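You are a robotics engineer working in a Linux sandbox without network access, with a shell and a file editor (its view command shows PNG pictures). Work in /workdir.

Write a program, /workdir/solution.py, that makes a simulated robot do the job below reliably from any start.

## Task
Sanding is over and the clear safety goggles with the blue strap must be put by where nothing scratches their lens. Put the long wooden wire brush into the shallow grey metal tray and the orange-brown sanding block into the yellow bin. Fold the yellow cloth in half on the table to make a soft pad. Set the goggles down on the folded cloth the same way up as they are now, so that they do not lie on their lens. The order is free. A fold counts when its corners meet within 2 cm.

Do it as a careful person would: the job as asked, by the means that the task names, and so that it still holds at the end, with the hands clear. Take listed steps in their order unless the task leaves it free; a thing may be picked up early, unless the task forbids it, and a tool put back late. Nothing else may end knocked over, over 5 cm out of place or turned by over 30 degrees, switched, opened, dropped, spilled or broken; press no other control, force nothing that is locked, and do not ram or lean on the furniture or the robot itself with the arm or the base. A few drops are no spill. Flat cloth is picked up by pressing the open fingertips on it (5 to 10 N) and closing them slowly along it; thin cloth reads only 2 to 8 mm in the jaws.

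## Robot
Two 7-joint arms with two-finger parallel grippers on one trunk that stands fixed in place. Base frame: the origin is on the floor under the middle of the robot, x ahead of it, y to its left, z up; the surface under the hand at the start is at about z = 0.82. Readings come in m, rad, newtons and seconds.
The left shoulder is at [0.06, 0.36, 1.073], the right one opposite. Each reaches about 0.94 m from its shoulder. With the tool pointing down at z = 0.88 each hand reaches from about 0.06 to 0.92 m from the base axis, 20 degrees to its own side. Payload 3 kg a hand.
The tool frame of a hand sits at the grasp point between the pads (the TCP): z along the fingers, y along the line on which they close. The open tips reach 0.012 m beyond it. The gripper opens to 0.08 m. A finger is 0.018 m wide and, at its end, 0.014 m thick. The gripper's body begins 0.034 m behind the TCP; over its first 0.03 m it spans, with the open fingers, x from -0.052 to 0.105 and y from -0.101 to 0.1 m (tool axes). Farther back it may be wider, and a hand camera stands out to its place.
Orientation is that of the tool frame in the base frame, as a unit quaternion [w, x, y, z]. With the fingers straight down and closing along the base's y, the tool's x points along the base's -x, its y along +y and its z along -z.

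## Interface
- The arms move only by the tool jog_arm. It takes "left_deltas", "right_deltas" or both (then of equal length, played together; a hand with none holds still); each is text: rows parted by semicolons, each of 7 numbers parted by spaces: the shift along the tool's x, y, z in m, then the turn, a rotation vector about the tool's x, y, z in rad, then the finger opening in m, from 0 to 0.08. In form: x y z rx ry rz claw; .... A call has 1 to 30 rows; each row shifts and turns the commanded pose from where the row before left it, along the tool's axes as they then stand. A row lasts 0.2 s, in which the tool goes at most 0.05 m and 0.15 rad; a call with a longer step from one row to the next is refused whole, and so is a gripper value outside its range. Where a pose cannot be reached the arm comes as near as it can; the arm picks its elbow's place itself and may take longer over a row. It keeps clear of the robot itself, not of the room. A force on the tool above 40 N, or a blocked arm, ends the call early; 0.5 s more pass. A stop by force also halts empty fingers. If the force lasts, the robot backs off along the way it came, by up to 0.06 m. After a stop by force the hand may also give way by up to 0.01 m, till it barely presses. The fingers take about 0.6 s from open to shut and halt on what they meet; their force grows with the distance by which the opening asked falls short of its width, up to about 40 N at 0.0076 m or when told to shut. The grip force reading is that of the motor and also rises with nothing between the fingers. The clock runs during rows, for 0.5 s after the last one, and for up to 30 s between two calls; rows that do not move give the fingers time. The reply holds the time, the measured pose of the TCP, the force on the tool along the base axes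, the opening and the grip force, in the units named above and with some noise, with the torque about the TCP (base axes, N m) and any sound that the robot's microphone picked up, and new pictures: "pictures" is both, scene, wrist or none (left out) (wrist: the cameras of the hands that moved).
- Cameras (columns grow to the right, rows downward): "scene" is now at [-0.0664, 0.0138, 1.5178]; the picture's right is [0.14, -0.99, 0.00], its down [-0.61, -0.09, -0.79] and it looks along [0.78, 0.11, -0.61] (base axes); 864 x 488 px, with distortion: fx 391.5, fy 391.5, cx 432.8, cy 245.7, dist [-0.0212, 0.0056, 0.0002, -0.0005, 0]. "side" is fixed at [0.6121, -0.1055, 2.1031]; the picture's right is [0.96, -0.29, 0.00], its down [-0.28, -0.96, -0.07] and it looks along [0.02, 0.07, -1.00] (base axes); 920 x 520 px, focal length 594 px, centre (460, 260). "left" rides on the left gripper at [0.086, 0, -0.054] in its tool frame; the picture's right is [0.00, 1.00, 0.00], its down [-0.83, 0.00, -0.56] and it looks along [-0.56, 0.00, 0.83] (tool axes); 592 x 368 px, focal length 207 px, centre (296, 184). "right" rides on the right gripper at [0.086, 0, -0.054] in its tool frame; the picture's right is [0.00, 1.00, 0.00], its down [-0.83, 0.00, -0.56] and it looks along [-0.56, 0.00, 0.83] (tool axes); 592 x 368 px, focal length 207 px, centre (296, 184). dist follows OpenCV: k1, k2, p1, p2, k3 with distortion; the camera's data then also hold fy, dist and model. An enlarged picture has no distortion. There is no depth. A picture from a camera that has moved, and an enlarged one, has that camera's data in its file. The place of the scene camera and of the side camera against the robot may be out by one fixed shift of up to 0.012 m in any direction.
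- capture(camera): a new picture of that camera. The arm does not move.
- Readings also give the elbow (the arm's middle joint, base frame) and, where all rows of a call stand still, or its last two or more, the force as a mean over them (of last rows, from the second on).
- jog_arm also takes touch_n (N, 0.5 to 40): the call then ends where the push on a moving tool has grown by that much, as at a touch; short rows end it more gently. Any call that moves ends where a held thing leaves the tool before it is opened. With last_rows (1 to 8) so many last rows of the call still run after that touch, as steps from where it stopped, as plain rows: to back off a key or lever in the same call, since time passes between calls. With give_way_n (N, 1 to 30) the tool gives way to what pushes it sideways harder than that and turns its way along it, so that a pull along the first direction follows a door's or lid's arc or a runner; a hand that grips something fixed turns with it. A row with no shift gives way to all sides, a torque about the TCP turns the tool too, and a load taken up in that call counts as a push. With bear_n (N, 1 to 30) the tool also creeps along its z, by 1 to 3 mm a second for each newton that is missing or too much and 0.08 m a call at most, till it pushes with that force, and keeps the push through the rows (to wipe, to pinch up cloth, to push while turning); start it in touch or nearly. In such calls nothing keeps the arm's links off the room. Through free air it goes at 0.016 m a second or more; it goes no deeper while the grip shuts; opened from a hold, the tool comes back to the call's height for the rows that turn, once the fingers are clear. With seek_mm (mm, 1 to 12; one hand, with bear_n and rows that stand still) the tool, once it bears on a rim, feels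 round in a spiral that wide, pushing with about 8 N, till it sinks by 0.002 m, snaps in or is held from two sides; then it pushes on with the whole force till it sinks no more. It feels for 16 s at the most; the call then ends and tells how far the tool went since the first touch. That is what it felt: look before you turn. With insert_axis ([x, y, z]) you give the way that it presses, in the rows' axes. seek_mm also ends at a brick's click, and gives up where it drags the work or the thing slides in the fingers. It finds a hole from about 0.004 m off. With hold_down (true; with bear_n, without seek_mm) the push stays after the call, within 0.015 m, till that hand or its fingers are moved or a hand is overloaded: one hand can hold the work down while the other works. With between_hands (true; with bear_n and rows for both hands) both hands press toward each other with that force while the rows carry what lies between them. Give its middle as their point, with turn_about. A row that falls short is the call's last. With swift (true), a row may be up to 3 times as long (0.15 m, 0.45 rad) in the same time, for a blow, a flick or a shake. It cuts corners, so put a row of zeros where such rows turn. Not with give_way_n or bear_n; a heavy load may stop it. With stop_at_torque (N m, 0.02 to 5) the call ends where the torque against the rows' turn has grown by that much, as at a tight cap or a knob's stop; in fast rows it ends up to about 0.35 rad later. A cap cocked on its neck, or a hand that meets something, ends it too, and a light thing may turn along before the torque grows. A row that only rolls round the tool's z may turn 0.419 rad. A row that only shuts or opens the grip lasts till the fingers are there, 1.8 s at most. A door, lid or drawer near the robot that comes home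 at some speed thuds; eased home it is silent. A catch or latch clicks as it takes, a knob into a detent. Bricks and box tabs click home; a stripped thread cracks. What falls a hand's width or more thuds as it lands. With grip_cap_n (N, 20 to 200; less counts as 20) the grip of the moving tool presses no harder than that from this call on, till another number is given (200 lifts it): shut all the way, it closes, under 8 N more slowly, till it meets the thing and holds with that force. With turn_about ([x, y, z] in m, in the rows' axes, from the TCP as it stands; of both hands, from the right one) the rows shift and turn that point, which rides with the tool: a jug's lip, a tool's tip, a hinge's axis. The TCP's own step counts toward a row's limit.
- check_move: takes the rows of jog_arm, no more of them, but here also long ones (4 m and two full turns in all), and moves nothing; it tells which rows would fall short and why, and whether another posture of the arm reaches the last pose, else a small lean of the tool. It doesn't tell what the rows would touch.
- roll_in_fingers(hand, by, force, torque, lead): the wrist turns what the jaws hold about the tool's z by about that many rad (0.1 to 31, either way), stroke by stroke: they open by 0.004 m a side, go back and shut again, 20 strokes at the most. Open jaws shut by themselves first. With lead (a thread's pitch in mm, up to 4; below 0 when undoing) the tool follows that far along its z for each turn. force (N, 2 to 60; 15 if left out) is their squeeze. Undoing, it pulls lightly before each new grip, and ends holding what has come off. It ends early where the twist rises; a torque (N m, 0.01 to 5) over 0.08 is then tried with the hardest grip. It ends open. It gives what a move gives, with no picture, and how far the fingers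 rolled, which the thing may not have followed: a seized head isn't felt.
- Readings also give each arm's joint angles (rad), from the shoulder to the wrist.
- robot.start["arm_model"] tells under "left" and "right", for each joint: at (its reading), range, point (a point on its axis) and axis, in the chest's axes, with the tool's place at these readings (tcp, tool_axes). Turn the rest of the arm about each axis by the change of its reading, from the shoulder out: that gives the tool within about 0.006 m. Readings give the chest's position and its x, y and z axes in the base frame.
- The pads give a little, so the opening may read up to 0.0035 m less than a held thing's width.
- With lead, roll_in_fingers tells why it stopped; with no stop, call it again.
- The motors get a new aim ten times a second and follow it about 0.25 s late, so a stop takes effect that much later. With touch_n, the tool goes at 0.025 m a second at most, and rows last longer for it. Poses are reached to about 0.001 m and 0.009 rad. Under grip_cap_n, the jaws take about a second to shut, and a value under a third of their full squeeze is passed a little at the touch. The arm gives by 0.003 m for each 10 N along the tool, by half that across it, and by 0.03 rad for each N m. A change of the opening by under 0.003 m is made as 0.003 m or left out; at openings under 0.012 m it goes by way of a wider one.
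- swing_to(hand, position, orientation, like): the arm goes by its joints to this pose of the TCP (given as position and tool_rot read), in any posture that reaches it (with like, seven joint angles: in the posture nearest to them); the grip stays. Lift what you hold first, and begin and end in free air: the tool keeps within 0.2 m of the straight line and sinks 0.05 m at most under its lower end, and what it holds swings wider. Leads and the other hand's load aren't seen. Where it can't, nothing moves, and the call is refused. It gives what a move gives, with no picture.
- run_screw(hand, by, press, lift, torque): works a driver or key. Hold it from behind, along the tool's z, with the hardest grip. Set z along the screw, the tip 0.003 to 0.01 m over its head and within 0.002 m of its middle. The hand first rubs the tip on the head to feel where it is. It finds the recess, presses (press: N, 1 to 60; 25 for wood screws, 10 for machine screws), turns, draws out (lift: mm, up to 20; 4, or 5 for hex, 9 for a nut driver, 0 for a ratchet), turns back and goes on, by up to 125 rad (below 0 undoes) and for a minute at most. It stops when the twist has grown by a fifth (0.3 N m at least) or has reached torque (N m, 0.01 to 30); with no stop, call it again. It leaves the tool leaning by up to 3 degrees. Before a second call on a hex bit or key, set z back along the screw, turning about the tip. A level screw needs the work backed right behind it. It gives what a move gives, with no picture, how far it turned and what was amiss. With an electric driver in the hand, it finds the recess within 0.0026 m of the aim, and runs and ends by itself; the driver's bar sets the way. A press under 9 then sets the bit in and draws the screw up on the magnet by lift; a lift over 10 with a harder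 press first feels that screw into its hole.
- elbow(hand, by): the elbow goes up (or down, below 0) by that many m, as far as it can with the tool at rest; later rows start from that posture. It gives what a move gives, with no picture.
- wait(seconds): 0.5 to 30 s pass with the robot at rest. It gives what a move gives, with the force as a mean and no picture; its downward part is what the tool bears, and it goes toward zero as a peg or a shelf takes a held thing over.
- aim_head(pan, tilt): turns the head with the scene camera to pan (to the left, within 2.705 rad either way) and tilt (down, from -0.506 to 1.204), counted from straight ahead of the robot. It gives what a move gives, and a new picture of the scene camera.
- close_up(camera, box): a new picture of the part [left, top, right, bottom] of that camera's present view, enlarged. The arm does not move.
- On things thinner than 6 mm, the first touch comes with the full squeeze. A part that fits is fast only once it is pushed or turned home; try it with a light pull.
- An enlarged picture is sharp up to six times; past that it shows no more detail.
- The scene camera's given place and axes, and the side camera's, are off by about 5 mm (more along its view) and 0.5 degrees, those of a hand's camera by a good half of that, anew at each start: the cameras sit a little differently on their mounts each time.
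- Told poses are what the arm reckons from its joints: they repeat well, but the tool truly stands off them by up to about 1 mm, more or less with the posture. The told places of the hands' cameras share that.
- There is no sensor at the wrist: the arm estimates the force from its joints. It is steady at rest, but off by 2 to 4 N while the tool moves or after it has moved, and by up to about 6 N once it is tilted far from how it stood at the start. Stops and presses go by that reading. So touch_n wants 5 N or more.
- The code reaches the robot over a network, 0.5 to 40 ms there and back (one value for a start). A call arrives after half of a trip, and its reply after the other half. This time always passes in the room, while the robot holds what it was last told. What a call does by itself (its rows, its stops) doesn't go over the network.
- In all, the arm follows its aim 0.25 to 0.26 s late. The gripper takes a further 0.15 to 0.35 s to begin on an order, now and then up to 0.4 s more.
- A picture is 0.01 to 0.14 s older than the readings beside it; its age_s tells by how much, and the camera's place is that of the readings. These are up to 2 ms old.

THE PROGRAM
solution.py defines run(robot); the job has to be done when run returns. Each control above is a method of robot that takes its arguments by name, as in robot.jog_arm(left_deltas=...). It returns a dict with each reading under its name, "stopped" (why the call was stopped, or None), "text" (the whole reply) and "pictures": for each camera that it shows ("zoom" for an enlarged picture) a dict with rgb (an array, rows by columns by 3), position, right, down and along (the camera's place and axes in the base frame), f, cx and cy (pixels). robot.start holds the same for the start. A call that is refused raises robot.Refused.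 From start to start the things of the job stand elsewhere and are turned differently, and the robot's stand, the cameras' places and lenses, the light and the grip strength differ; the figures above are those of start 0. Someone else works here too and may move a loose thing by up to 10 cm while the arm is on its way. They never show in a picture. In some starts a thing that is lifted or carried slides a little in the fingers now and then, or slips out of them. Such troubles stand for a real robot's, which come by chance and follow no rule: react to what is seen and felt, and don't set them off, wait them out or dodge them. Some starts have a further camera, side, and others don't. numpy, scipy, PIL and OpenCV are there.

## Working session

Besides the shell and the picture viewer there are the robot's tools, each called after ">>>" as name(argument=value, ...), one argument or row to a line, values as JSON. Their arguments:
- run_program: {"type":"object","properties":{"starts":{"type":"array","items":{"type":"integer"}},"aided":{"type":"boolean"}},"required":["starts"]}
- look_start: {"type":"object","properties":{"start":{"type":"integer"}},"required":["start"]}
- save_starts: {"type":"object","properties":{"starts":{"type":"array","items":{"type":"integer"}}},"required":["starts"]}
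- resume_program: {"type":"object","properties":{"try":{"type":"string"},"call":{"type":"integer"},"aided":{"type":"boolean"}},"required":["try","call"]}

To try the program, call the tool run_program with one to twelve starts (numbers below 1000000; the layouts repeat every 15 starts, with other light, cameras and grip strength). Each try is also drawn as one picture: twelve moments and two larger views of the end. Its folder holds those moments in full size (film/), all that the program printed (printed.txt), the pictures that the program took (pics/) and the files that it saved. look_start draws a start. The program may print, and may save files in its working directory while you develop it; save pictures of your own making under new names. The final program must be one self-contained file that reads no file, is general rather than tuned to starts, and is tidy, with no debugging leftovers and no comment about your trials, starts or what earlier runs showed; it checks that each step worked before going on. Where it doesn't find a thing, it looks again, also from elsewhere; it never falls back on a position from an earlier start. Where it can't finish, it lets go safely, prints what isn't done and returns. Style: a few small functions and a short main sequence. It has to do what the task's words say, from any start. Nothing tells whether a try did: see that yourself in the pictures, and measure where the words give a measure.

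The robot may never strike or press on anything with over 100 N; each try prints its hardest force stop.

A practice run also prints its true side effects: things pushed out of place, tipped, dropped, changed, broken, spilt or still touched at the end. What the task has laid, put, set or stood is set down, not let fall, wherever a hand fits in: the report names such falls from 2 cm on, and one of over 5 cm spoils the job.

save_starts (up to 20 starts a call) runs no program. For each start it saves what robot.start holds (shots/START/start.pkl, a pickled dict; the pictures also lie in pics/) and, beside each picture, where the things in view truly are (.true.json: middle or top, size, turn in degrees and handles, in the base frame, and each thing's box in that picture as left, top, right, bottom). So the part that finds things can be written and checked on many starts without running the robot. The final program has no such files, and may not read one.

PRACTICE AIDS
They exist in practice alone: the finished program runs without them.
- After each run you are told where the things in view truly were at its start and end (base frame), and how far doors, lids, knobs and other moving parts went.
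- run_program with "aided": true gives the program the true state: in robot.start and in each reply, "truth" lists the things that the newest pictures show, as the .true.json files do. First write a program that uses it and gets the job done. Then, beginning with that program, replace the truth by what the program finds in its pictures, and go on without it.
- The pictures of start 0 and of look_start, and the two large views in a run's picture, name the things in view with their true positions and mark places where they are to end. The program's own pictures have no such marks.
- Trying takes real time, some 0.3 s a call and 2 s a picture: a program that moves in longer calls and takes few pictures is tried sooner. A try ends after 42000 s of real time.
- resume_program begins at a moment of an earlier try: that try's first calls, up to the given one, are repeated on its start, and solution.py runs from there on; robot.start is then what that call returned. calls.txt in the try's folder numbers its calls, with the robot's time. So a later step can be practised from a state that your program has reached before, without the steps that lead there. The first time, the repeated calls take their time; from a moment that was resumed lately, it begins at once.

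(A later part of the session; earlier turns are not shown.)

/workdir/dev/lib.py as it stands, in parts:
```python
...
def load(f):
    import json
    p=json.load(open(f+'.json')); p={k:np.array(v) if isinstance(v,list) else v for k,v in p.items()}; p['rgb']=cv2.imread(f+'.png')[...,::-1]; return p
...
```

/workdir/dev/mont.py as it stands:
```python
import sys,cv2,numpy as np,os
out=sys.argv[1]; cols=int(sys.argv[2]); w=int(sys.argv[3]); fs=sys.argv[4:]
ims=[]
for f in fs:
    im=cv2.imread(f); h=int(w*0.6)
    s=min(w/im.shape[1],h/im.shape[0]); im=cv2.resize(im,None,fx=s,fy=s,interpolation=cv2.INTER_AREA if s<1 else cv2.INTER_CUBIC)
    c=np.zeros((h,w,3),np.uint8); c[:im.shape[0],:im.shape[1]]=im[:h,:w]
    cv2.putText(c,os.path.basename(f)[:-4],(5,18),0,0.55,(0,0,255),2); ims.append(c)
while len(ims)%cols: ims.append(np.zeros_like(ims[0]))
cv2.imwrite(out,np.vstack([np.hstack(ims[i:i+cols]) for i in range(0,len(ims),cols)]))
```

```bash
cd /workdir && ls runs | tail -4 && wc -l runs/012_start19/log.txt && sed -E 's/ j\[[^]]*\]//g' runs/012_start19/log.txt | head -130 | cut -c1-170
```

```text
009_start20
009_start22
009_start23
012_start19
1137 runs/012_start19/log.txt
[  1   2.3] lx8 460 240 1230 ypr -0 -0 -0 w80.2 F[0, -1, 0] | rx8 460 -270 1230 ypr 0 0 0 w80.2 F[-2, 0, 0]  
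[  2   2.3]  view left
[  3   2.3]  view right
[  3   2.3]    fit cloth 0.96 r0.3 [544.  79.] 88 err [-5. -3.] -2 tilt None z None
[  3   2.3]    fit cloth 0.94 r0.3 [544.  79.] 0 err [-5. -3.] 0 tilt None z None
[  3   2.3]    fit bin 0.86 r0.3 [1091.  372.] -14 err [263. 773.] 6 tilt 0 z [0.82, 0.92]
[  3   2.3]    fit bin 0.89 r0.3 [ 822. -398.] -21 err [-5.  3.] -1 tilt 0 z [0.82, 0.92]
[  3   2.3]    fit tray 0.20 r0.3 [893. 523.] 0 err [276. 773.] -90 tilt 0 z [0.82, 0.855]
[  3   2.3]    fit tray 0.54 r0.3 [ 617. -251.] 90 err [ 0. -1.] 0 tilt 0 z [0.82, 0.855]
[  3   2.3]    fit block 0.90 r0.3 [762.  34.] 141 err [ 0. -3.] -0 tilt 0 z [0.82, 0.855]
[  3   2.3]    fit block 0.78 r0.3 [765.  41.] 146 err [3. 4.] 5 tilt 0 z [0.82, 0.855]
[  3   2.3]    fit brush 0.77 r0.3 [853. 218.] 27 err [ 0. -1.] 0 tilt 0 z [0.82, 0.858]
[  3   2.3]    fit brush 0.11 r0.3 [746.  88.] 67 err [-107. -131.] 40 tilt 0 z [0.82, 0.858]
[  3   2.3]    fit goggles 0.43 r0.3 [860. 537.] -144 err [401. 123.] -1 tilt 1 z [0.819, 0.896]
[  3   2.3]    fit goggles 0.37 r0.3 [ 515. -616.] -90 err [   56. -1030.] 53 tilt 1 z [0.819, 0.896]
[  4   8.4] lx7 580 330 1200 ypr -0 -0 0 w80.2 F[0, 0, -1] | rx7 600 -161 1200 ypr 0 0 0 w80.2 F[-1, 1, 1]  
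[  5   8.4]  view left
[  6   8.4]  view right
[  6   8.4]    fit cloth 0.95 r0.3 [545.  79.] 88 err [-4. -3.] -2 tilt None z None
[  6   8.4]    fit cloth 0.93 r0.3 [546.  80.] -1 err [-3. -2.] -1 tilt None z None
[  6   8.4]    fit bin 0.84 r0.3 [1085.  430.] -150 err [257. 831.] -130 tilt 0 z [0.82, 0.92]
[  6   8.4]    fit bin 0.89 r0.3 [ 826. -396.] -20 err [-1.  5.] -0 tilt 0 z [0.82, 0.92]
[  6   8.4]    fit tray 0.19 r0.3 [899. 526.] 0 err [282. 776.] -90 tilt 0 z [0.82, 0.855]
[  6   8.4]    fit tray 0.60 r0.3 [ 619. -251.] 91 err [ 2. -1.] 1 tilt 0 z [0.82, 0.855]
[  6   8.4]    fit block 0.93 r0.3 [760.  32.] -39 err [-2. -5.] 0 tilt 0 z [0.82, 0.855]
[  6   8.4]    fit block 0.82 r0.3 [766.  41.] 141 err [4. 4.] -0 tilt 0 z [0.82, 0.855]
[  6   8.4]    fit brush 0.77 r0.3 [852. 217.] 28 err [-1. -2.] 1 tilt 0 z [0.82, 0.858]
[  6   8.4]    fit brush 0.12 r0.3 [739. 101.] 58 err [-114. -118.] 31 tilt 0 z [0.82, 0.858]
[  6   8.4]    fit goggles 0.28 r0.3 [877. 539.] 122 err [418. 125.] -95 tilt 1 z [0.819, 0.896]
[  6   8.4]    fit goggles 0.43 r0.3 [ 508. -584.] 172 err [  49. -998.] -45 tilt 1 z [0.819, 0.896]
[  7  14.8] lx11 520 80 1200 ypr 0 0 0 w80.2 F[1, 0, 0] | rx11 559 -460 1200 ypr -0 0 0 w80.2 F[-2, -1, 0]  
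[  8  14.8]  view left
[  9  14.8]  view right
[  9  14.8]    fit cloth 0.96 r0.3 [545.  79.] 89 err [-4. -3.] -1 tilt None z None
[  9  14.8]    fit cloth 0.87 r0.3 [540.  83.] -1 err [-9.  1.] -1 tilt None z None
[  9  14.8]    fit bin 0.89 r0.3 [1110.  221.] 2 err [282. 622.] 22 tilt 0 z [0.82, 0.92]
[  9  14.8]    fit bin 0.92 r0.3 [ 828. -396.] -21 err [0. 5.] -1 tilt 0 z [0.82, 0.92]
[  9  14.8]    fit tray 0.17 r0.3 [897. 511.] 0 err [280. 761.] -90 tilt 0 z [0.82, 0.855]
[  9  14.8]    fit tray 0.39 r0.3 [ 616. -250.] 90 err [-1. -1.] 0 tilt 0 z [0.82, 0.855]
[  9  14.8]    fit block 0.90 r0.3 [762.  36.] 141 err [ 0. -1.] 0 tilt 0 z [0.82, 0.855]
[  9  14.8]    fit block 0.68 r0.3 [764.  42.] 144 err [2. 5.] 3 tilt 0 z [0.82, 0.855]
[  9  14.8]    fit brush 0.81 r0.3 [851. 218.] 27 err [-2. -1.] 0 tilt 0 z [0.82, 0.858]
[  9  14.8]    fit brush 0.09 r0.3 [759.  58.] 160 err [ -94. -161.] -47 tilt 0 z [0.82, 0.858]
[  9  14.8]    fit goggles 0.46 r0.3 [853. 423.] -25 err [394.   9.] 118 tilt 1 z [0.819, 0.896]
[  9  14.8]    fit goggles 0.30 r0.3 [ 510. -614.] -101 err [   51. -1028.] 42 tilt 1 z [0.819, 0.896]
[  9  14.8]   plan_taking cost 1.7 right s36 734 59 843 ypr -39 0 5 r0.689  0.4s
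[ 10  22.6] lx15 401 581 1150 ypr -0 -0 0 w80.2 F[1, -1, -2]  
[ 11  26.7] rx17 733 59 972 ypr -39 -0 5 w80.2 F[-2, 0, 0]  
[ 12  26.7]  view right
[ 12  26.7]    fit cloth 0.67 r0.11 [548.  78.] 0 err [-1. -4.] 0 tilt None z None
[ 12  26.7]    fit block 0.86 r0.13 [763.  34.] 142 err [ 1. -3.] 1 tilt 0 z [0.82, 0.855]
[ 12  26.7]    fit brush 0.32 r0.11 [853. 219.] 29 err [-0.  0.] 2 tilt 0 z [0.82, 0.858]
[ 12  26.7]   plan_taking cost 1.0 right s36 735 56 843 ypr -38 0 5 r0.689  0.3s
[ 13  28.3] rx2 735 56 974 ypr -38 -0 5 w80.2 F[-2, 0, -1]  
[ 14  29.2] rx2 735 56 974 ypr -38 -0 5 w80.2 F[-2, 0, -1]  
[ 15  35.3] rx28 735 57 844 ypr -38 0 5 w80.2 F[-1, 0, 0] {'touch_n': 8} 
[ 16  37.1] rx2 735 57 844 ypr -38 0 5 w66.9 F[0, 0, 3] {'grip_cap_n': 200} 
[ 17  39.0] rx7 735 56 973 ypr -38 0 5 w66.9 F[-2, -1, 0]  
[ 17  39.0] take done ['block']
[ 17  39.0]   plan_putting cost 0.8 right s36 790 -395 849 ypr -21 0 0 r0.643  0.0s
[ 18  43.2] rx18 788 -395 978 ypr -21 -0 0 w66.9 F[-2, -1, 0]  
[ 19  43.2]  view right
[ 19  43.2]    fit bin 0.79 r0.13 [ 828. -400.] -20 err [0. 1.] 0 tilt 0 z [0.82, 0.92]
[ 19  43.2]    fit tray 0.17 r0.11 [ 570. -294.] 0 err [-47. -44.] -90 tilt 0 z [0.82, 0.855]
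[ 19  43.2]   plan_putting cost 0.8 right s36 786 -411 849 ypr -20 0 0 r0.640  0.0s
[ 20  44.9] rx2 786 -411 979 ypr -20 0 -0 w66.9 F[-1, 0, 0]  
[ 21  50.2] rx24 786 -411 869 ypr -20 0 0 w66.9 F[-1, -1, 0] {'touch_n': 8} 
[ 22  53.0] rx13 787 -411 854 ypr -20 0 0 w66.9 F[-1, -1, 1] {'touch_n': 5} stopped in row 11 (right hand): the force on the tool changed by as much as was asked; the com
[ 23  54.1] rx2 787 -411 854 ypr -20 0 0 w79.8 F[-2, -1, 1]  
[ 24  55.8] rx6 786 -410 978 ypr -20 -0 -0 w79.8 F[-1, 0, 0]  
[ 24  55.8] put done ['right']
[ 25  55.8]  view right
[ 25  55.8]    fit bin 0.84 r0.11 [ 828. -398.] -20 err [0. 3.] -0 tilt 0 z [0.82, 0.92]
[ 25  55.8]    fit tray 0.16 r0.11 [ 615. -248.] 90 err [-2.  2.] 0 tilt 0 z [0.82, 0.855]
[ 25  55.8]    fit block 0.74 r0.06 [ 835. -427.] 161 err [16. -6.] 1 tilt 10 z [0.824, 0.87]
[ 25  55.8] put_away done ['block']
[ 25  55.8]   plan_taking cost 0.7 left s-27 827 206 845 ypr 27 -15 0 r0.656  0.1s
[ 26  60.7] rx17 398 -718 1150 ypr -0 0 0 w79.8 F[-1, 1, 0]  
[ 27  64.8] lx17 826 206 976 ypr 27 -15 -0 w80.2 F[1, 0, 0]  
[ 28  64.8]  view left
[ 28  64.8]    fit cloth 0.00 r0.11 [611. 144.] 65 err [62. 61.] -25 tilt None z None
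[ 28  64.8]    fit brush 0.90 r0.13 [845. 215.] 27 err [-8. -4.] 0 tilt 0 z [0.82, 0.858]
[ 28  64.8]   plan_taking cost 0.0 left s-27 821 203 845 ypr 27 -15 0 r0.651  0.1s
[ 29  66.2] lx2 822 204 975 ypr 27 -15 -0 w80.2 F[0, -1, 0]  
[ 30  67.5] lx2 822 203 975 ypr 27 -15 -0 w60.0 F[0, -1, 0]  
[ 31  73.4] lx27 821 203 846 ypr 27 -15 -0 w60.0 F[1, 0, -1] {'touch_n': 8} 
[ 32  74.9] lx2 821 203 846 ypr 27 -15 -0 w28.1 F[1, 0, -1] {'grip_cap_n': 200} 
[ 33  76.8] lx7 821 203 975 ypr 27 -15 -0 w28.1 F[1, -1, -1]  
[ 33  76.8] take done ['brush']
[ 33  76.8]   plan_putting cost 0.4 left s-27 605 -226 849 ypr -66 -15 0 r0.666  0.0s
[ 34  81.5] lx21 607 -228 976 ypr -66 -15 1 w28.1 F[0, 0, -1]  
[ 35  81.5]  view left
[ 35  81.5]    fit cloth 0.00 r0.11 [389. -48.] 85 err [-160. -130.] -5 tilt None z None
[ 35  81.5]    fit tray 0.17 r0.13 [ 617. -246.] 91 err [0. 5.] 1 tilt 0 z [0.82, 0.855]
[ 36  86.2] lx18 460 240 1230 ypr 0 -15 -0 w28.1 F[1, -1, -1] | rx18 460 -269 1228 ypr -0 0 -0 w79.8 F[-2, -2, 1]  
[ 37  86.2]  view left
[ 38  86.2]  view right
[ 38  86.2]    fit cloth 0.71 r0.3 [535.  80.] -0 err [-14.  -2.] -0 tilt None z None
[ 38  86.2]    fit cloth 0.94 r0.3 [546.  80.] 0 err [-4. -2.] 0 tilt None z None
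[ 38  86.2]    fit bin 0.60 r0.3 [470.  96.] -1 err [-358.  497.] 19 tilt 0 z [0.82, 0.92]
[ 38  86.2]    fit bin 0.82 r0.3 [ 824. -398.] -21 err [-4.  4.] -1 tilt 0 z [0.82, 0.92]
[ 38  86.2]    fit tray 0.29 r0.3 [650.   2.] 89 err [ 33. 252.] -1 tilt 0 z [0.82, 0.855]
[ 38  86.2]    fit tray 0.52 r0.3 [ 618. -250.] 90 err [1. 0.] 0 tilt 0 z [0.82, 0.855]
[ 38  86.2]    fit block 0.00 r0.3 [352. 162.] 160 err [-467.  583.] 0 tilt 10 z [0.824, 0.87]
[ 38  86.2]    fit block 0.38 r0.3 [ 871. -438.] 169 err [ 52. -17.] 9 tilt 10 z [0.824, 0.87]
[ 38  86.2]    fit goggles 0.54 r0.3 [449. 409.] 149 err [-10.  -5.] -68 tilt 1 z [0.819, 0.896]
[ 38  86.2]    fit goggles 0.38 r0.3 [ 514. -616.] -80 err [   55. -1030.] 63 tilt 1 z [0.819, 0.896]
[ 38  86.2]   plan_putting cost 0.8 left s-27 629 -226 849 ypr -114 -15 8 r0.687  0.0s
[ 39  92.7] rx13 401 -720 1150 ypr -0 0 -0 w79.8 F[-1, -1, 0]  
[ 40  97.4] lx21 629 -226 978 ypr -114 -15 8 w28.1 F[1, 0, -1]  
[ 41  97.4]  view left
[ 41  97.4]    fit cloth 0.00 r0.11 [390.  14.] 85 err [-160.  -68.] -5 tilt None z None
[ 41  97.4]    fit tray 0.23 r0.13 [ 618. -246.] 89 err [1. 5.] -1 tilt 0 z [0.82, 0.855]
[ 42 102.8] lx22 460 241 1231 ypr 0 -15 -0 w28.1 F[2, 0, -3] | rx22 457 -270 1230 ypr 0 -0 -0 w79.8 F[-2, -2, 1]  
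[ 43 102.8]  view left
[ 44 102.8]  view right
[ 44 102.8]    fit cloth 0.69 r0.3 [471.  81.] -1 err [-78.  -1.] -1 tilt None z None
[ 44 102.8]    fit cloth 0.94 r0.3 [544.  80.] 0 err [-5. -2.] 0 tilt None z None
[ 44 102.8]    fit bin 0.58 r0.3 [454.  97.] -1 err [-374.  498.] 19 tilt 0 z [0.82, 0.92]
[ 44 102.8]    fit bin 0.83 r0.3 [ 824. -397.] -21 err [-4.  4.] -1 tilt 0 z [0.82, 0.92]
[ 44 102.8]    fit tray 0.31 r0.3 [652.   3.] 89 err [ 35. 253.] -1 tilt 0 z [0.82, 0.855]
[ 44 102.8]    fit tray 0.57 r0.3 [ 618. -250.] 90 err [1. 0.] 0 tilt 0 z [0.82, 0.855]
[ 44 102.8]    fit block 0.00 r0.3 [352. 190.] 135 err [-467.  611.] -25 tilt 10 z [0.824, 0.87]
[ 44 102.8]    fit block 0.38 r0.3 [ 867. -437.] 166 err [ 48. -16.] 6 tilt 10 z [0.824, 0.87]
[ 44 102.8]    fit goggles 0.54 r0.3 [449. 410.] 145 err [-10.  -4.] -72 tilt 1 z [0.819, 0.896]
[ 44 102.8]    fit goggles 0.36 r0.3 [ 513. -619.] -90 err [   54. -1033.] 53 tilt 1 z [0.819, 0.896]
[ 44 102.8]   plan_putting cost 1.2 left s-27 618 -223 849 ypr -90 -15 0 r0.684  0.0s
[ 45 109.2] rx13 399 -721 1148 ypr 0 0 0 w79.8 F[-1, 1, 0]  
[ 46 113.1] lx17 620 -222 978 ypr -90 -15 0 w28.1 F[0, 0, -3]  
[ 47 113.1]  view left
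```

View /workdir/runs/012_start19/film.png

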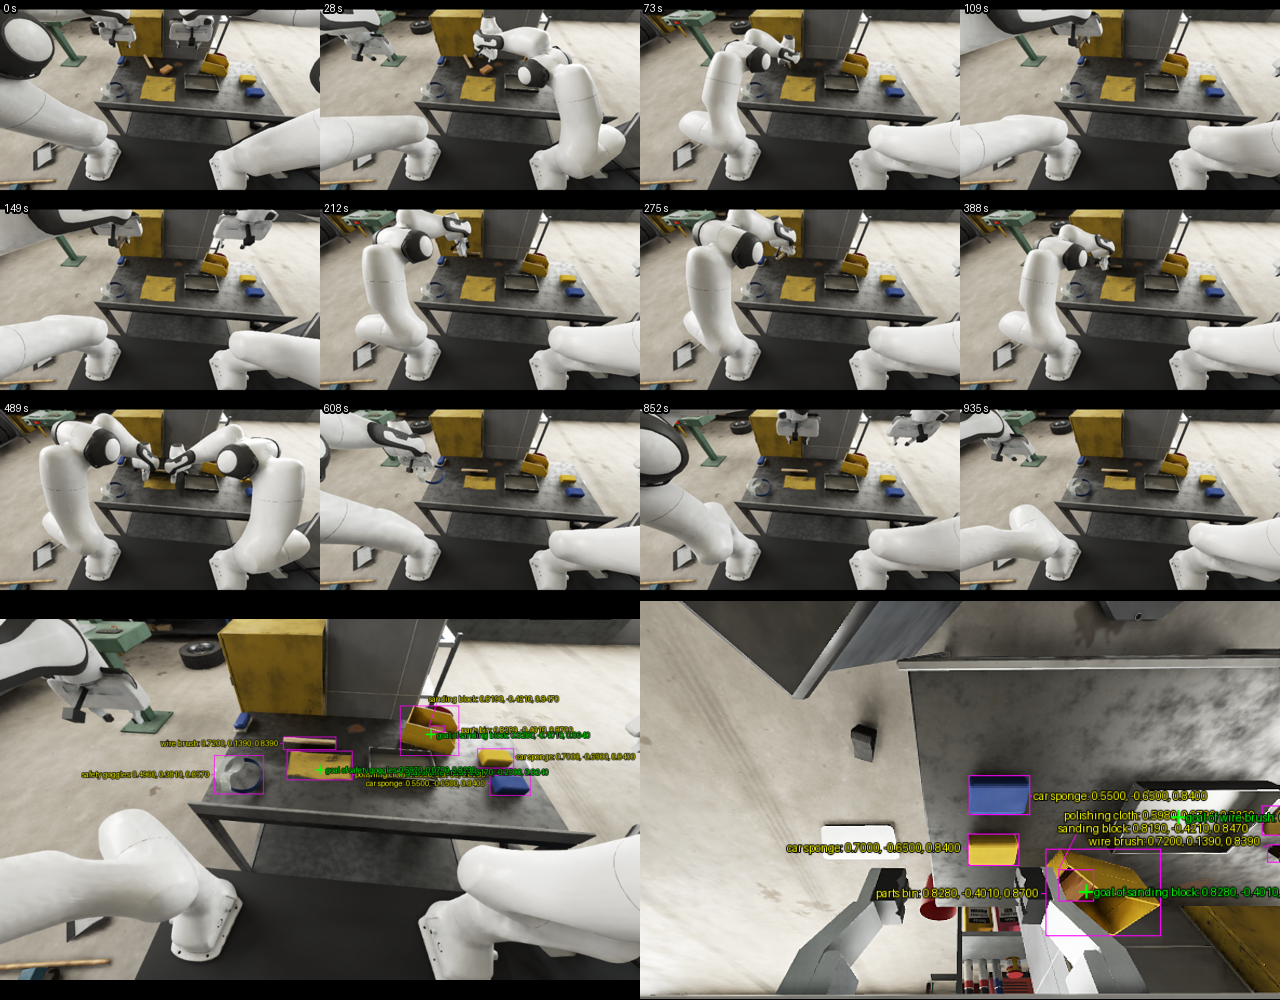

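```bash
cd /workdir/runs/012_start19 && ls pics | wc -l && python3 ../../dev/mont.py /tmp/m.jpg 3 592 pics/002_left.png pics/003_right.png pics/005_left.png pics/012_right.png pics/019_right.png pics/025_right.png pics/028_left.png pics/035_left.png pics/037_left.png; grep -n -e 'fold' -e 'pinch' -e TROUBLE -e 'take done' -e 'put done' log.txt | cut -c1-150
```

```text
294
59:[ 17  39.0] take done ['block']
71:[ 24  55.8] put done ['right']
89:[ 33  76.8] take done ['brush']
204:[ 68 163.2] put TROUBLE the plan keeps changing
214:[ 75 185.1] put done ['left']
242:[ 86 212.4] take done ['brush']
266:[ 94 232.9] plan_putting TROUBLE no pose to set the brush down
267:[ 94 232.9] put TROUBLE no pose to set the brush down
276:[100 250.1] put done ['left']
305:[111 275.3] take done ['brush']
310:[113 279.8] plan_putting TROUBLE no pose to set the brush down
311:[113 279.8] put TROUBLE no pose to set the brush down
320:[119 296.8] put done ['left']
348:[130 322.5] take done ['brush']
353:[132 326.9] plan_putting TROUBLE no pose to set the brush down
354:[132 326.9] put TROUBLE no pose to set the brush down
363:[138 343.8] put done ['left']
392:[149 370.1] take done ['brush']
397:[151 374.7] plan_putting TROUBLE no pose to set the brush down
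398:[151 374.7] put TROUBLE no pose to set the brush down
407:[157 392.0] put done ['left']
435:[168 418.2] take done ['brush']
440:[170 422.5] plan_putting TROUBLE no pose to set the brush down
441:[170 422.5] put TROUBLE no pose to set the brush down
450:[176 439.5] put done ['left']
476:[185 461.3] take TROUBLE the hand met something on its way down to the brush
479:[186 463.2] put_away TROUBLE the hand met something on its way down to the brush
489:[194 478.3] pinch done []
510:[202 495.4] fold done []
522:[210 516.8] take done ['goggles']
637:[245 599.3] put TROUBLE the plan keeps changing
647:[252 620.4] put done ['left']
675:[263 644.6] take done ['goggles']
790:[298 725.5] put TROUBLE the plan keeps changing
800:[305 746.2] put done ['left']
887:[326 798.2] take TROUBLE cannot see the goggles
954:[341 833.7] take TROUBLE cannot see the goggles
1133:[380 927.4] take TROUBLE cannot see the goggles
1135:[380 927.4] put_away TROUBLE cannot see the goggles[ WARN:0@0.059] global loadsave.cpp:275 findDecoder imread_('pics/005_left.png'): can't open/read file: check file path/integrity
Traceback (most recent call last):
  File "/workdir/runs/012_start19/../../dev/mont.py", line 6, in <module>
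    s=min(w/im.shape[1],h/im.shape[0]); im=cv2.resize(im,None,fx=s,fy=s,interpolation=cv2.INTER_AREA if s<1 else cv2.INTER_CUBIC)
            ^^^^^^^^
AttributeError: 'NoneType' object has no attribute 'shape'
```

View /tmp/m.jpg

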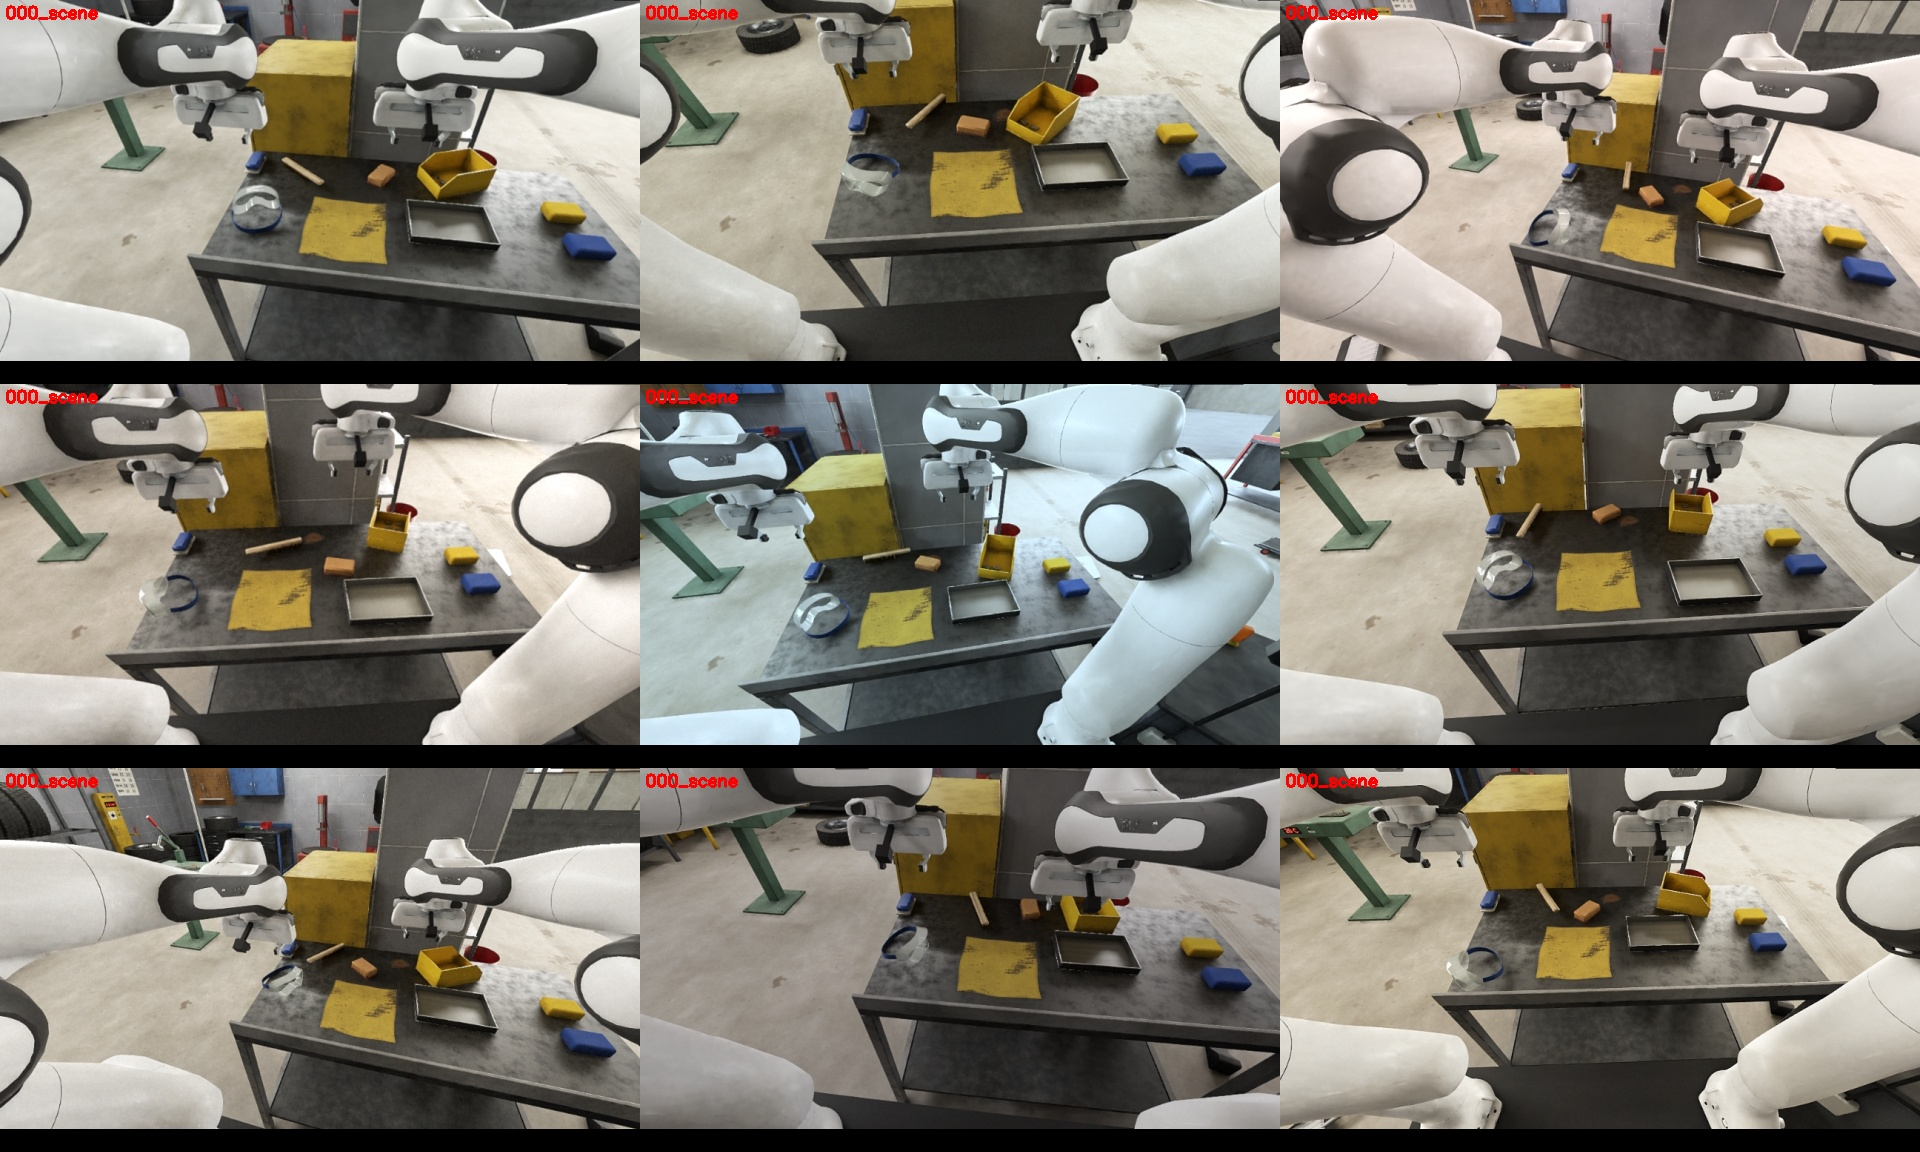

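```bash
cd /workdir/runs/012_start19 && ls pics/*.png | head -30 | xargs -n10; grep -n ' view ' log.txt | head -16 | tr '\n' ' '; python3 - <<'E'
import pickle,glob
V=pickle.load(open('views.pkl','rb')); P=[p for p in sorted(glob.glob('pics/*.png')) if '000_' not in p]
print(len(V),len(P))
print([(v['n'],p[5:-4]) for v,p in zip(V,P)][:60])
E
python3 ../../dev/mont.py /tmp/m.jpg 3 592 pics/001_* pics/002_*.png 2>/dev/null; true
```

```text
pics/000_left.png pics/000_right.png pics/000_scene.png pics/000_side.png pics/002_left.png pics/003_right.png pics/006_left.png pics/007_right.png pics/010_left.png pics/011_right.png
pics/015_right.png pics/025_right.png pics/033_right.png pics/037_left.png pics/046_left.png pics/048_left.png pics/049_right.png pics/053_left.png pics/056_left.png pics/057_right.png
pics/061_left.png pics/064_left.png pics/065_right.png pics/069_left.png pics/071_left.png pics/072_right.png pics/076_left.png pics/079_left.png pics/080_right.png pics/084_left.png
2:[  2   2.3]  view left 3:[  3   2.3]  view right 17:[  5   8.4]  view left 18:[  6   8.4]  view right 32:[  8  14.8]  view left 33:[  9  14.8]  view right 49:[ 12  26.7]  view right 62:[ 19  43.2]  view right 72:[ 25  55.8]  view right 80:[ 28  64.8]  view left 92:[ 35  81.5]  view left 96:[ 37  86.2]  view left 97:[ 38  86.2]  view right 111:[ 41  97.4]  view left 115:[ 43 102.8]  view left 116:[ 44 102.8]  view right 143 143
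[(2, '002_left'), (3, '003_right'), (5, '006_left'), (6, '007_right'), (8, '010_left'), (9, '011_right'), (12, '015_right'), (19, '025_right'), (25, '033_right'), (28, '037_left'), (35, '046_left'), (37, '048_left'), (38, '049_right'), (41, '053_left'), (43, '056_left'), (44, '057_right'), (47, '061_left'), (49, '064_left'), (50, '065_right'), (53, '069_left'), (55, '071_left'), (56, '072_right'), (59, '076_left'), (61, '079_left'), (62, '080_right'), (65, '084_left'), (67, '086_left'), (68, '087_right'), (77, '099_left'), (78, '100_right'), (81, '104_left'), (88, '112_left'), (90, '114_left'), (91, '115_right'), (94, '119_left'), (102, '128_left'), (103, '129_right'), (106, '133_left'), (113, '141_left'), (121, '150_left'), (122, '151_right'), (125, '155_left'), (132, '163_left'), (140, '172_left'), (141, '173_right'), (144, '176_left'), (151, '184_left'), (159, '193_left'), (160, '194_right'), (163, '197_left'), (170, '205_left'), (178, '214_left'), (179, '215_right'), (182, '218_left'), (188, '225_left'), (189, '226_right'), (201, '239_left'), (202, '240_right'), (205, '243_left'), (212, '251_left')]
```

```bash
cd /workdir/runs/012_start19 && python3 ../../dev/mont.py /tmp/m.jpg 3 592 $(for k in 002_left 003_right 006_left 015_right 025_right 033_right 037_left 046_left 048_left 225_left 239_left 243_left 251_left 053_left 010_left; do echo pics/$k.png; done); sed -n 480,530p log.txt | sed -E 's/ j\[[^]]*\]//g' | cut -c1-170
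```

```text
[186 463.2] let_go done []
[187 468.3] lx23 547 186 977 ypr -92 0 -0 w60.0 F[2, 1, 1] | rx23 541 -26 977 ypr 88 -0 -0 w79.8 F[-2, 0, 0]  
[188 468.3]  view left
[189 468.3]  view right
[190 469.5] lx2 547 186 977 ypr -92 -0 -0 w60.0 F[2, 1, 1] | rx2 541 -26 977 ypr 88 -0 -0 w60.0 F[-2, 0, 0]  
[191 470.8] lx4 554 188 901 ypr -91 0 0 w60.0 F[0, 1, -1] | rx4 550 -24 901 ypr 89 0 -0 w60.0 F[-1, 0, 1]  
[192 474.1] lx14 556 188 837 ypr -91 0 0 w60.0 F[-1, 2, -1] | rx14 550 -25 837 ypr 89 -0 0 w60.0 F[0, 0, 2] {'touch_n': 8} 
[193 475.6] lx5 556 188 834 ypr -91 0 0 w60.0 F[1, 0, 7] | rx5 550 -24 834 ypr 89 -0 -0 w60.0 F[-1, -2, 8] {'bear_n': 8} 
[194 478.3] lx11 558 188 834 ypr -91 -0 0 w2.7 F[-1, 1, 9] | rx11 550 -24 834 ypr 89 -0 0 w2.7 F[0, -1, 9] {'bear_n': 8, 'grip_cap_n': 200} 
[194 478.3] pinch done []
[195 482.4] lx18 443 191 962 ypr -91 0 -0 w2.7 F[0, 0, -2] | rx18 439 -22 962 ypr 89 -0 0 w2.7 F[-1, 0, 1]  
[196 483.3] lx2 443 191 962 ypr -91 0 -0 w2.7 F[0, 0, -1] | rx2 439 -22 962 ypr 89 -0 0 w2.7 F[-1, 0, 1]  
[197 488.6] lx24 644 186 845 ypr -91 -0 -0 w2.7 F[-1, 1, 0] | rx24 641 -27 846 ypr 89 -0 -0 w2.7 F[-1, 1, 2]  
[198 490.1] lx2 644 186 845 ypr -91 -0 -0 w49.8 F[0, 2, 0] | rx2 641 -27 846 ypr 89 -0 -0 w49.8 F[-1, 0, 1]  
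[199 491.9] lx6 644 187 981 ypr -91 -0 0 w49.8 F[2, 0, -1] | rx6 640 -26 981 ypr 89 -0 -0 w49.8 F[0, 0, -1]  
[200 495.4] lx14 460 238 1230 ypr 0 0 0 w49.8 F[0, -2, -2] | rx14 461 -270 1230 ypr 0 -0 -0 w49.8 F[0, 0, 0]  
[201 495.4]  view left
[202 495.4]  view right
[202 495.4]    fit pad 0.91 r0.3 [598.  78.] 179 err [ 0. -1.] -1 tilt None z None
[202 495.4]    fit pad 0.92 r0.3 [598.  79.] -0 err [0. 0.] -0 tilt None z None
[202 495.4]    fit bin 0.85 r0.3 [1068.  240.] -165 err [240. 641.] -145 tilt 0 z [0.82, 0.92]
[202 495.4]    fit bin 0.78 r0.3 [ 832. -381.] 164 err [ 4. 20.] -176 tilt 0 z [0.82, 0.92]
[202 495.4]    fit tray 0.21 r0.3 [894. 520.] -0 err [276. 770.] 90 tilt 0 z [0.82, 0.855]
[202 495.4]    fit tray 0.50 r0.3 [ 618. -250.] 90 err [1. 0.] 0 tilt 0 z [0.82, 0.855]
[202 495.4]    fit block 0.00 r0.3 [938.  -2.] 10 err [119. 419.] 30 tilt 10 z [0.824, 0.87]
[202 495.4]    fit block 0.51 r0.3 [ 912. -458.] 155 err [ 93. -37.] -5 tilt 10 z [0.824, 0.87]
[202 495.4]    fit brush 0.64 r0.3 [718. 136.] 93 err [-2. -3.] 3 tilt 0 z [0.82, 0.858]
[202 495.4]    fit brush 0.15 r0.3 [719.  93.] 89 err [ -1. -46.] -1 tilt 0 z [0.82, 0.858]
[202 495.4]    fit goggles 0.66 r0.3 [455. 410.] -147 err [-4. -4.] -4 tilt 1 z [0.819, 0.896]
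[202 495.4]    fit goggles 0.37 r0.3 [ 516. -617.] -90 err [   57. -1031.] 53 tilt 1 z [0.819, 0.896]
[202 495.4] fold done []
[202 495.4]   plan_taking cost 0.0 left s0 424 458 886 ypr 33 0 0 r0.290  0.0s
[203 501.9] rx13 399 -720 1151 ypr 0 0 -0 w49.8 F[0, 0, 0]  
[204 504.2] lx9 425 458 1016 ypr 33 0 -0 w49.8 F[1, 0, -1]  
[205 504.2]  view left
[205 504.2]    fit goggles 0.79 r0.13 [455. 411.] -145 err [-4. -3.] -2 tilt 1 z [0.819, 0.896]
[205 504.2]   plan_taking cost -0.7 left s0 422 458 886 ypr 35 0 0 r0.288  0.0s
[206 505.4] lx2 423 458 1016 ypr 35 -0 -0 w49.8 F[1, 0, 0]  
[207 506.7] lx2 423 458 1016 ypr 35 -0 -0 w69.9 F[0, 0, 0]  
[208 512.6] lx27 423 457 886 ypr 35 0 0 w69.9 F[1, -1, -1] {'touch_n': 8} 
[209 514.9] lx2 423 458 886 ypr 35 0 -0 w43.7 F[1, 0, -1] {'grip_cap_n': 20} 
[210 516.8] lx7 421 457 1016 ypr 35 0 0 w43.7 F[0, 1, -1]  
[210 516.8] take done ['goggles']
[210 516.8]   plan_putting cost 0.0 left s0 598 22 890 ypr 180 0 0 r0.548  0.0s
[211 523.1] lx29 599 22 1017 ypr -180 0 0 w43.7 F[0, 0, -1]  
[212 523.1]  view left
[212 523.1]    fit pad 0.01 r0.13 [538.  21.] 85 err [-60. -58.] 85 tilt None z None
[212 523.1]    fit brush 0.29 r0.11 [726. 155.] 90 err [ 7. 16.] 0 tilt 0 z [0.82, 0.858]
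[213 529.0] lx25 460 240 1232 ypr -0 0 0 w43.7 F[1, 1, -2] | rx25 462 -270 1231 ypr 0 -0 0 w49.8 F[-1, -1, 1]  
[214 529.0]  view left
[215 529.0]  view right
```

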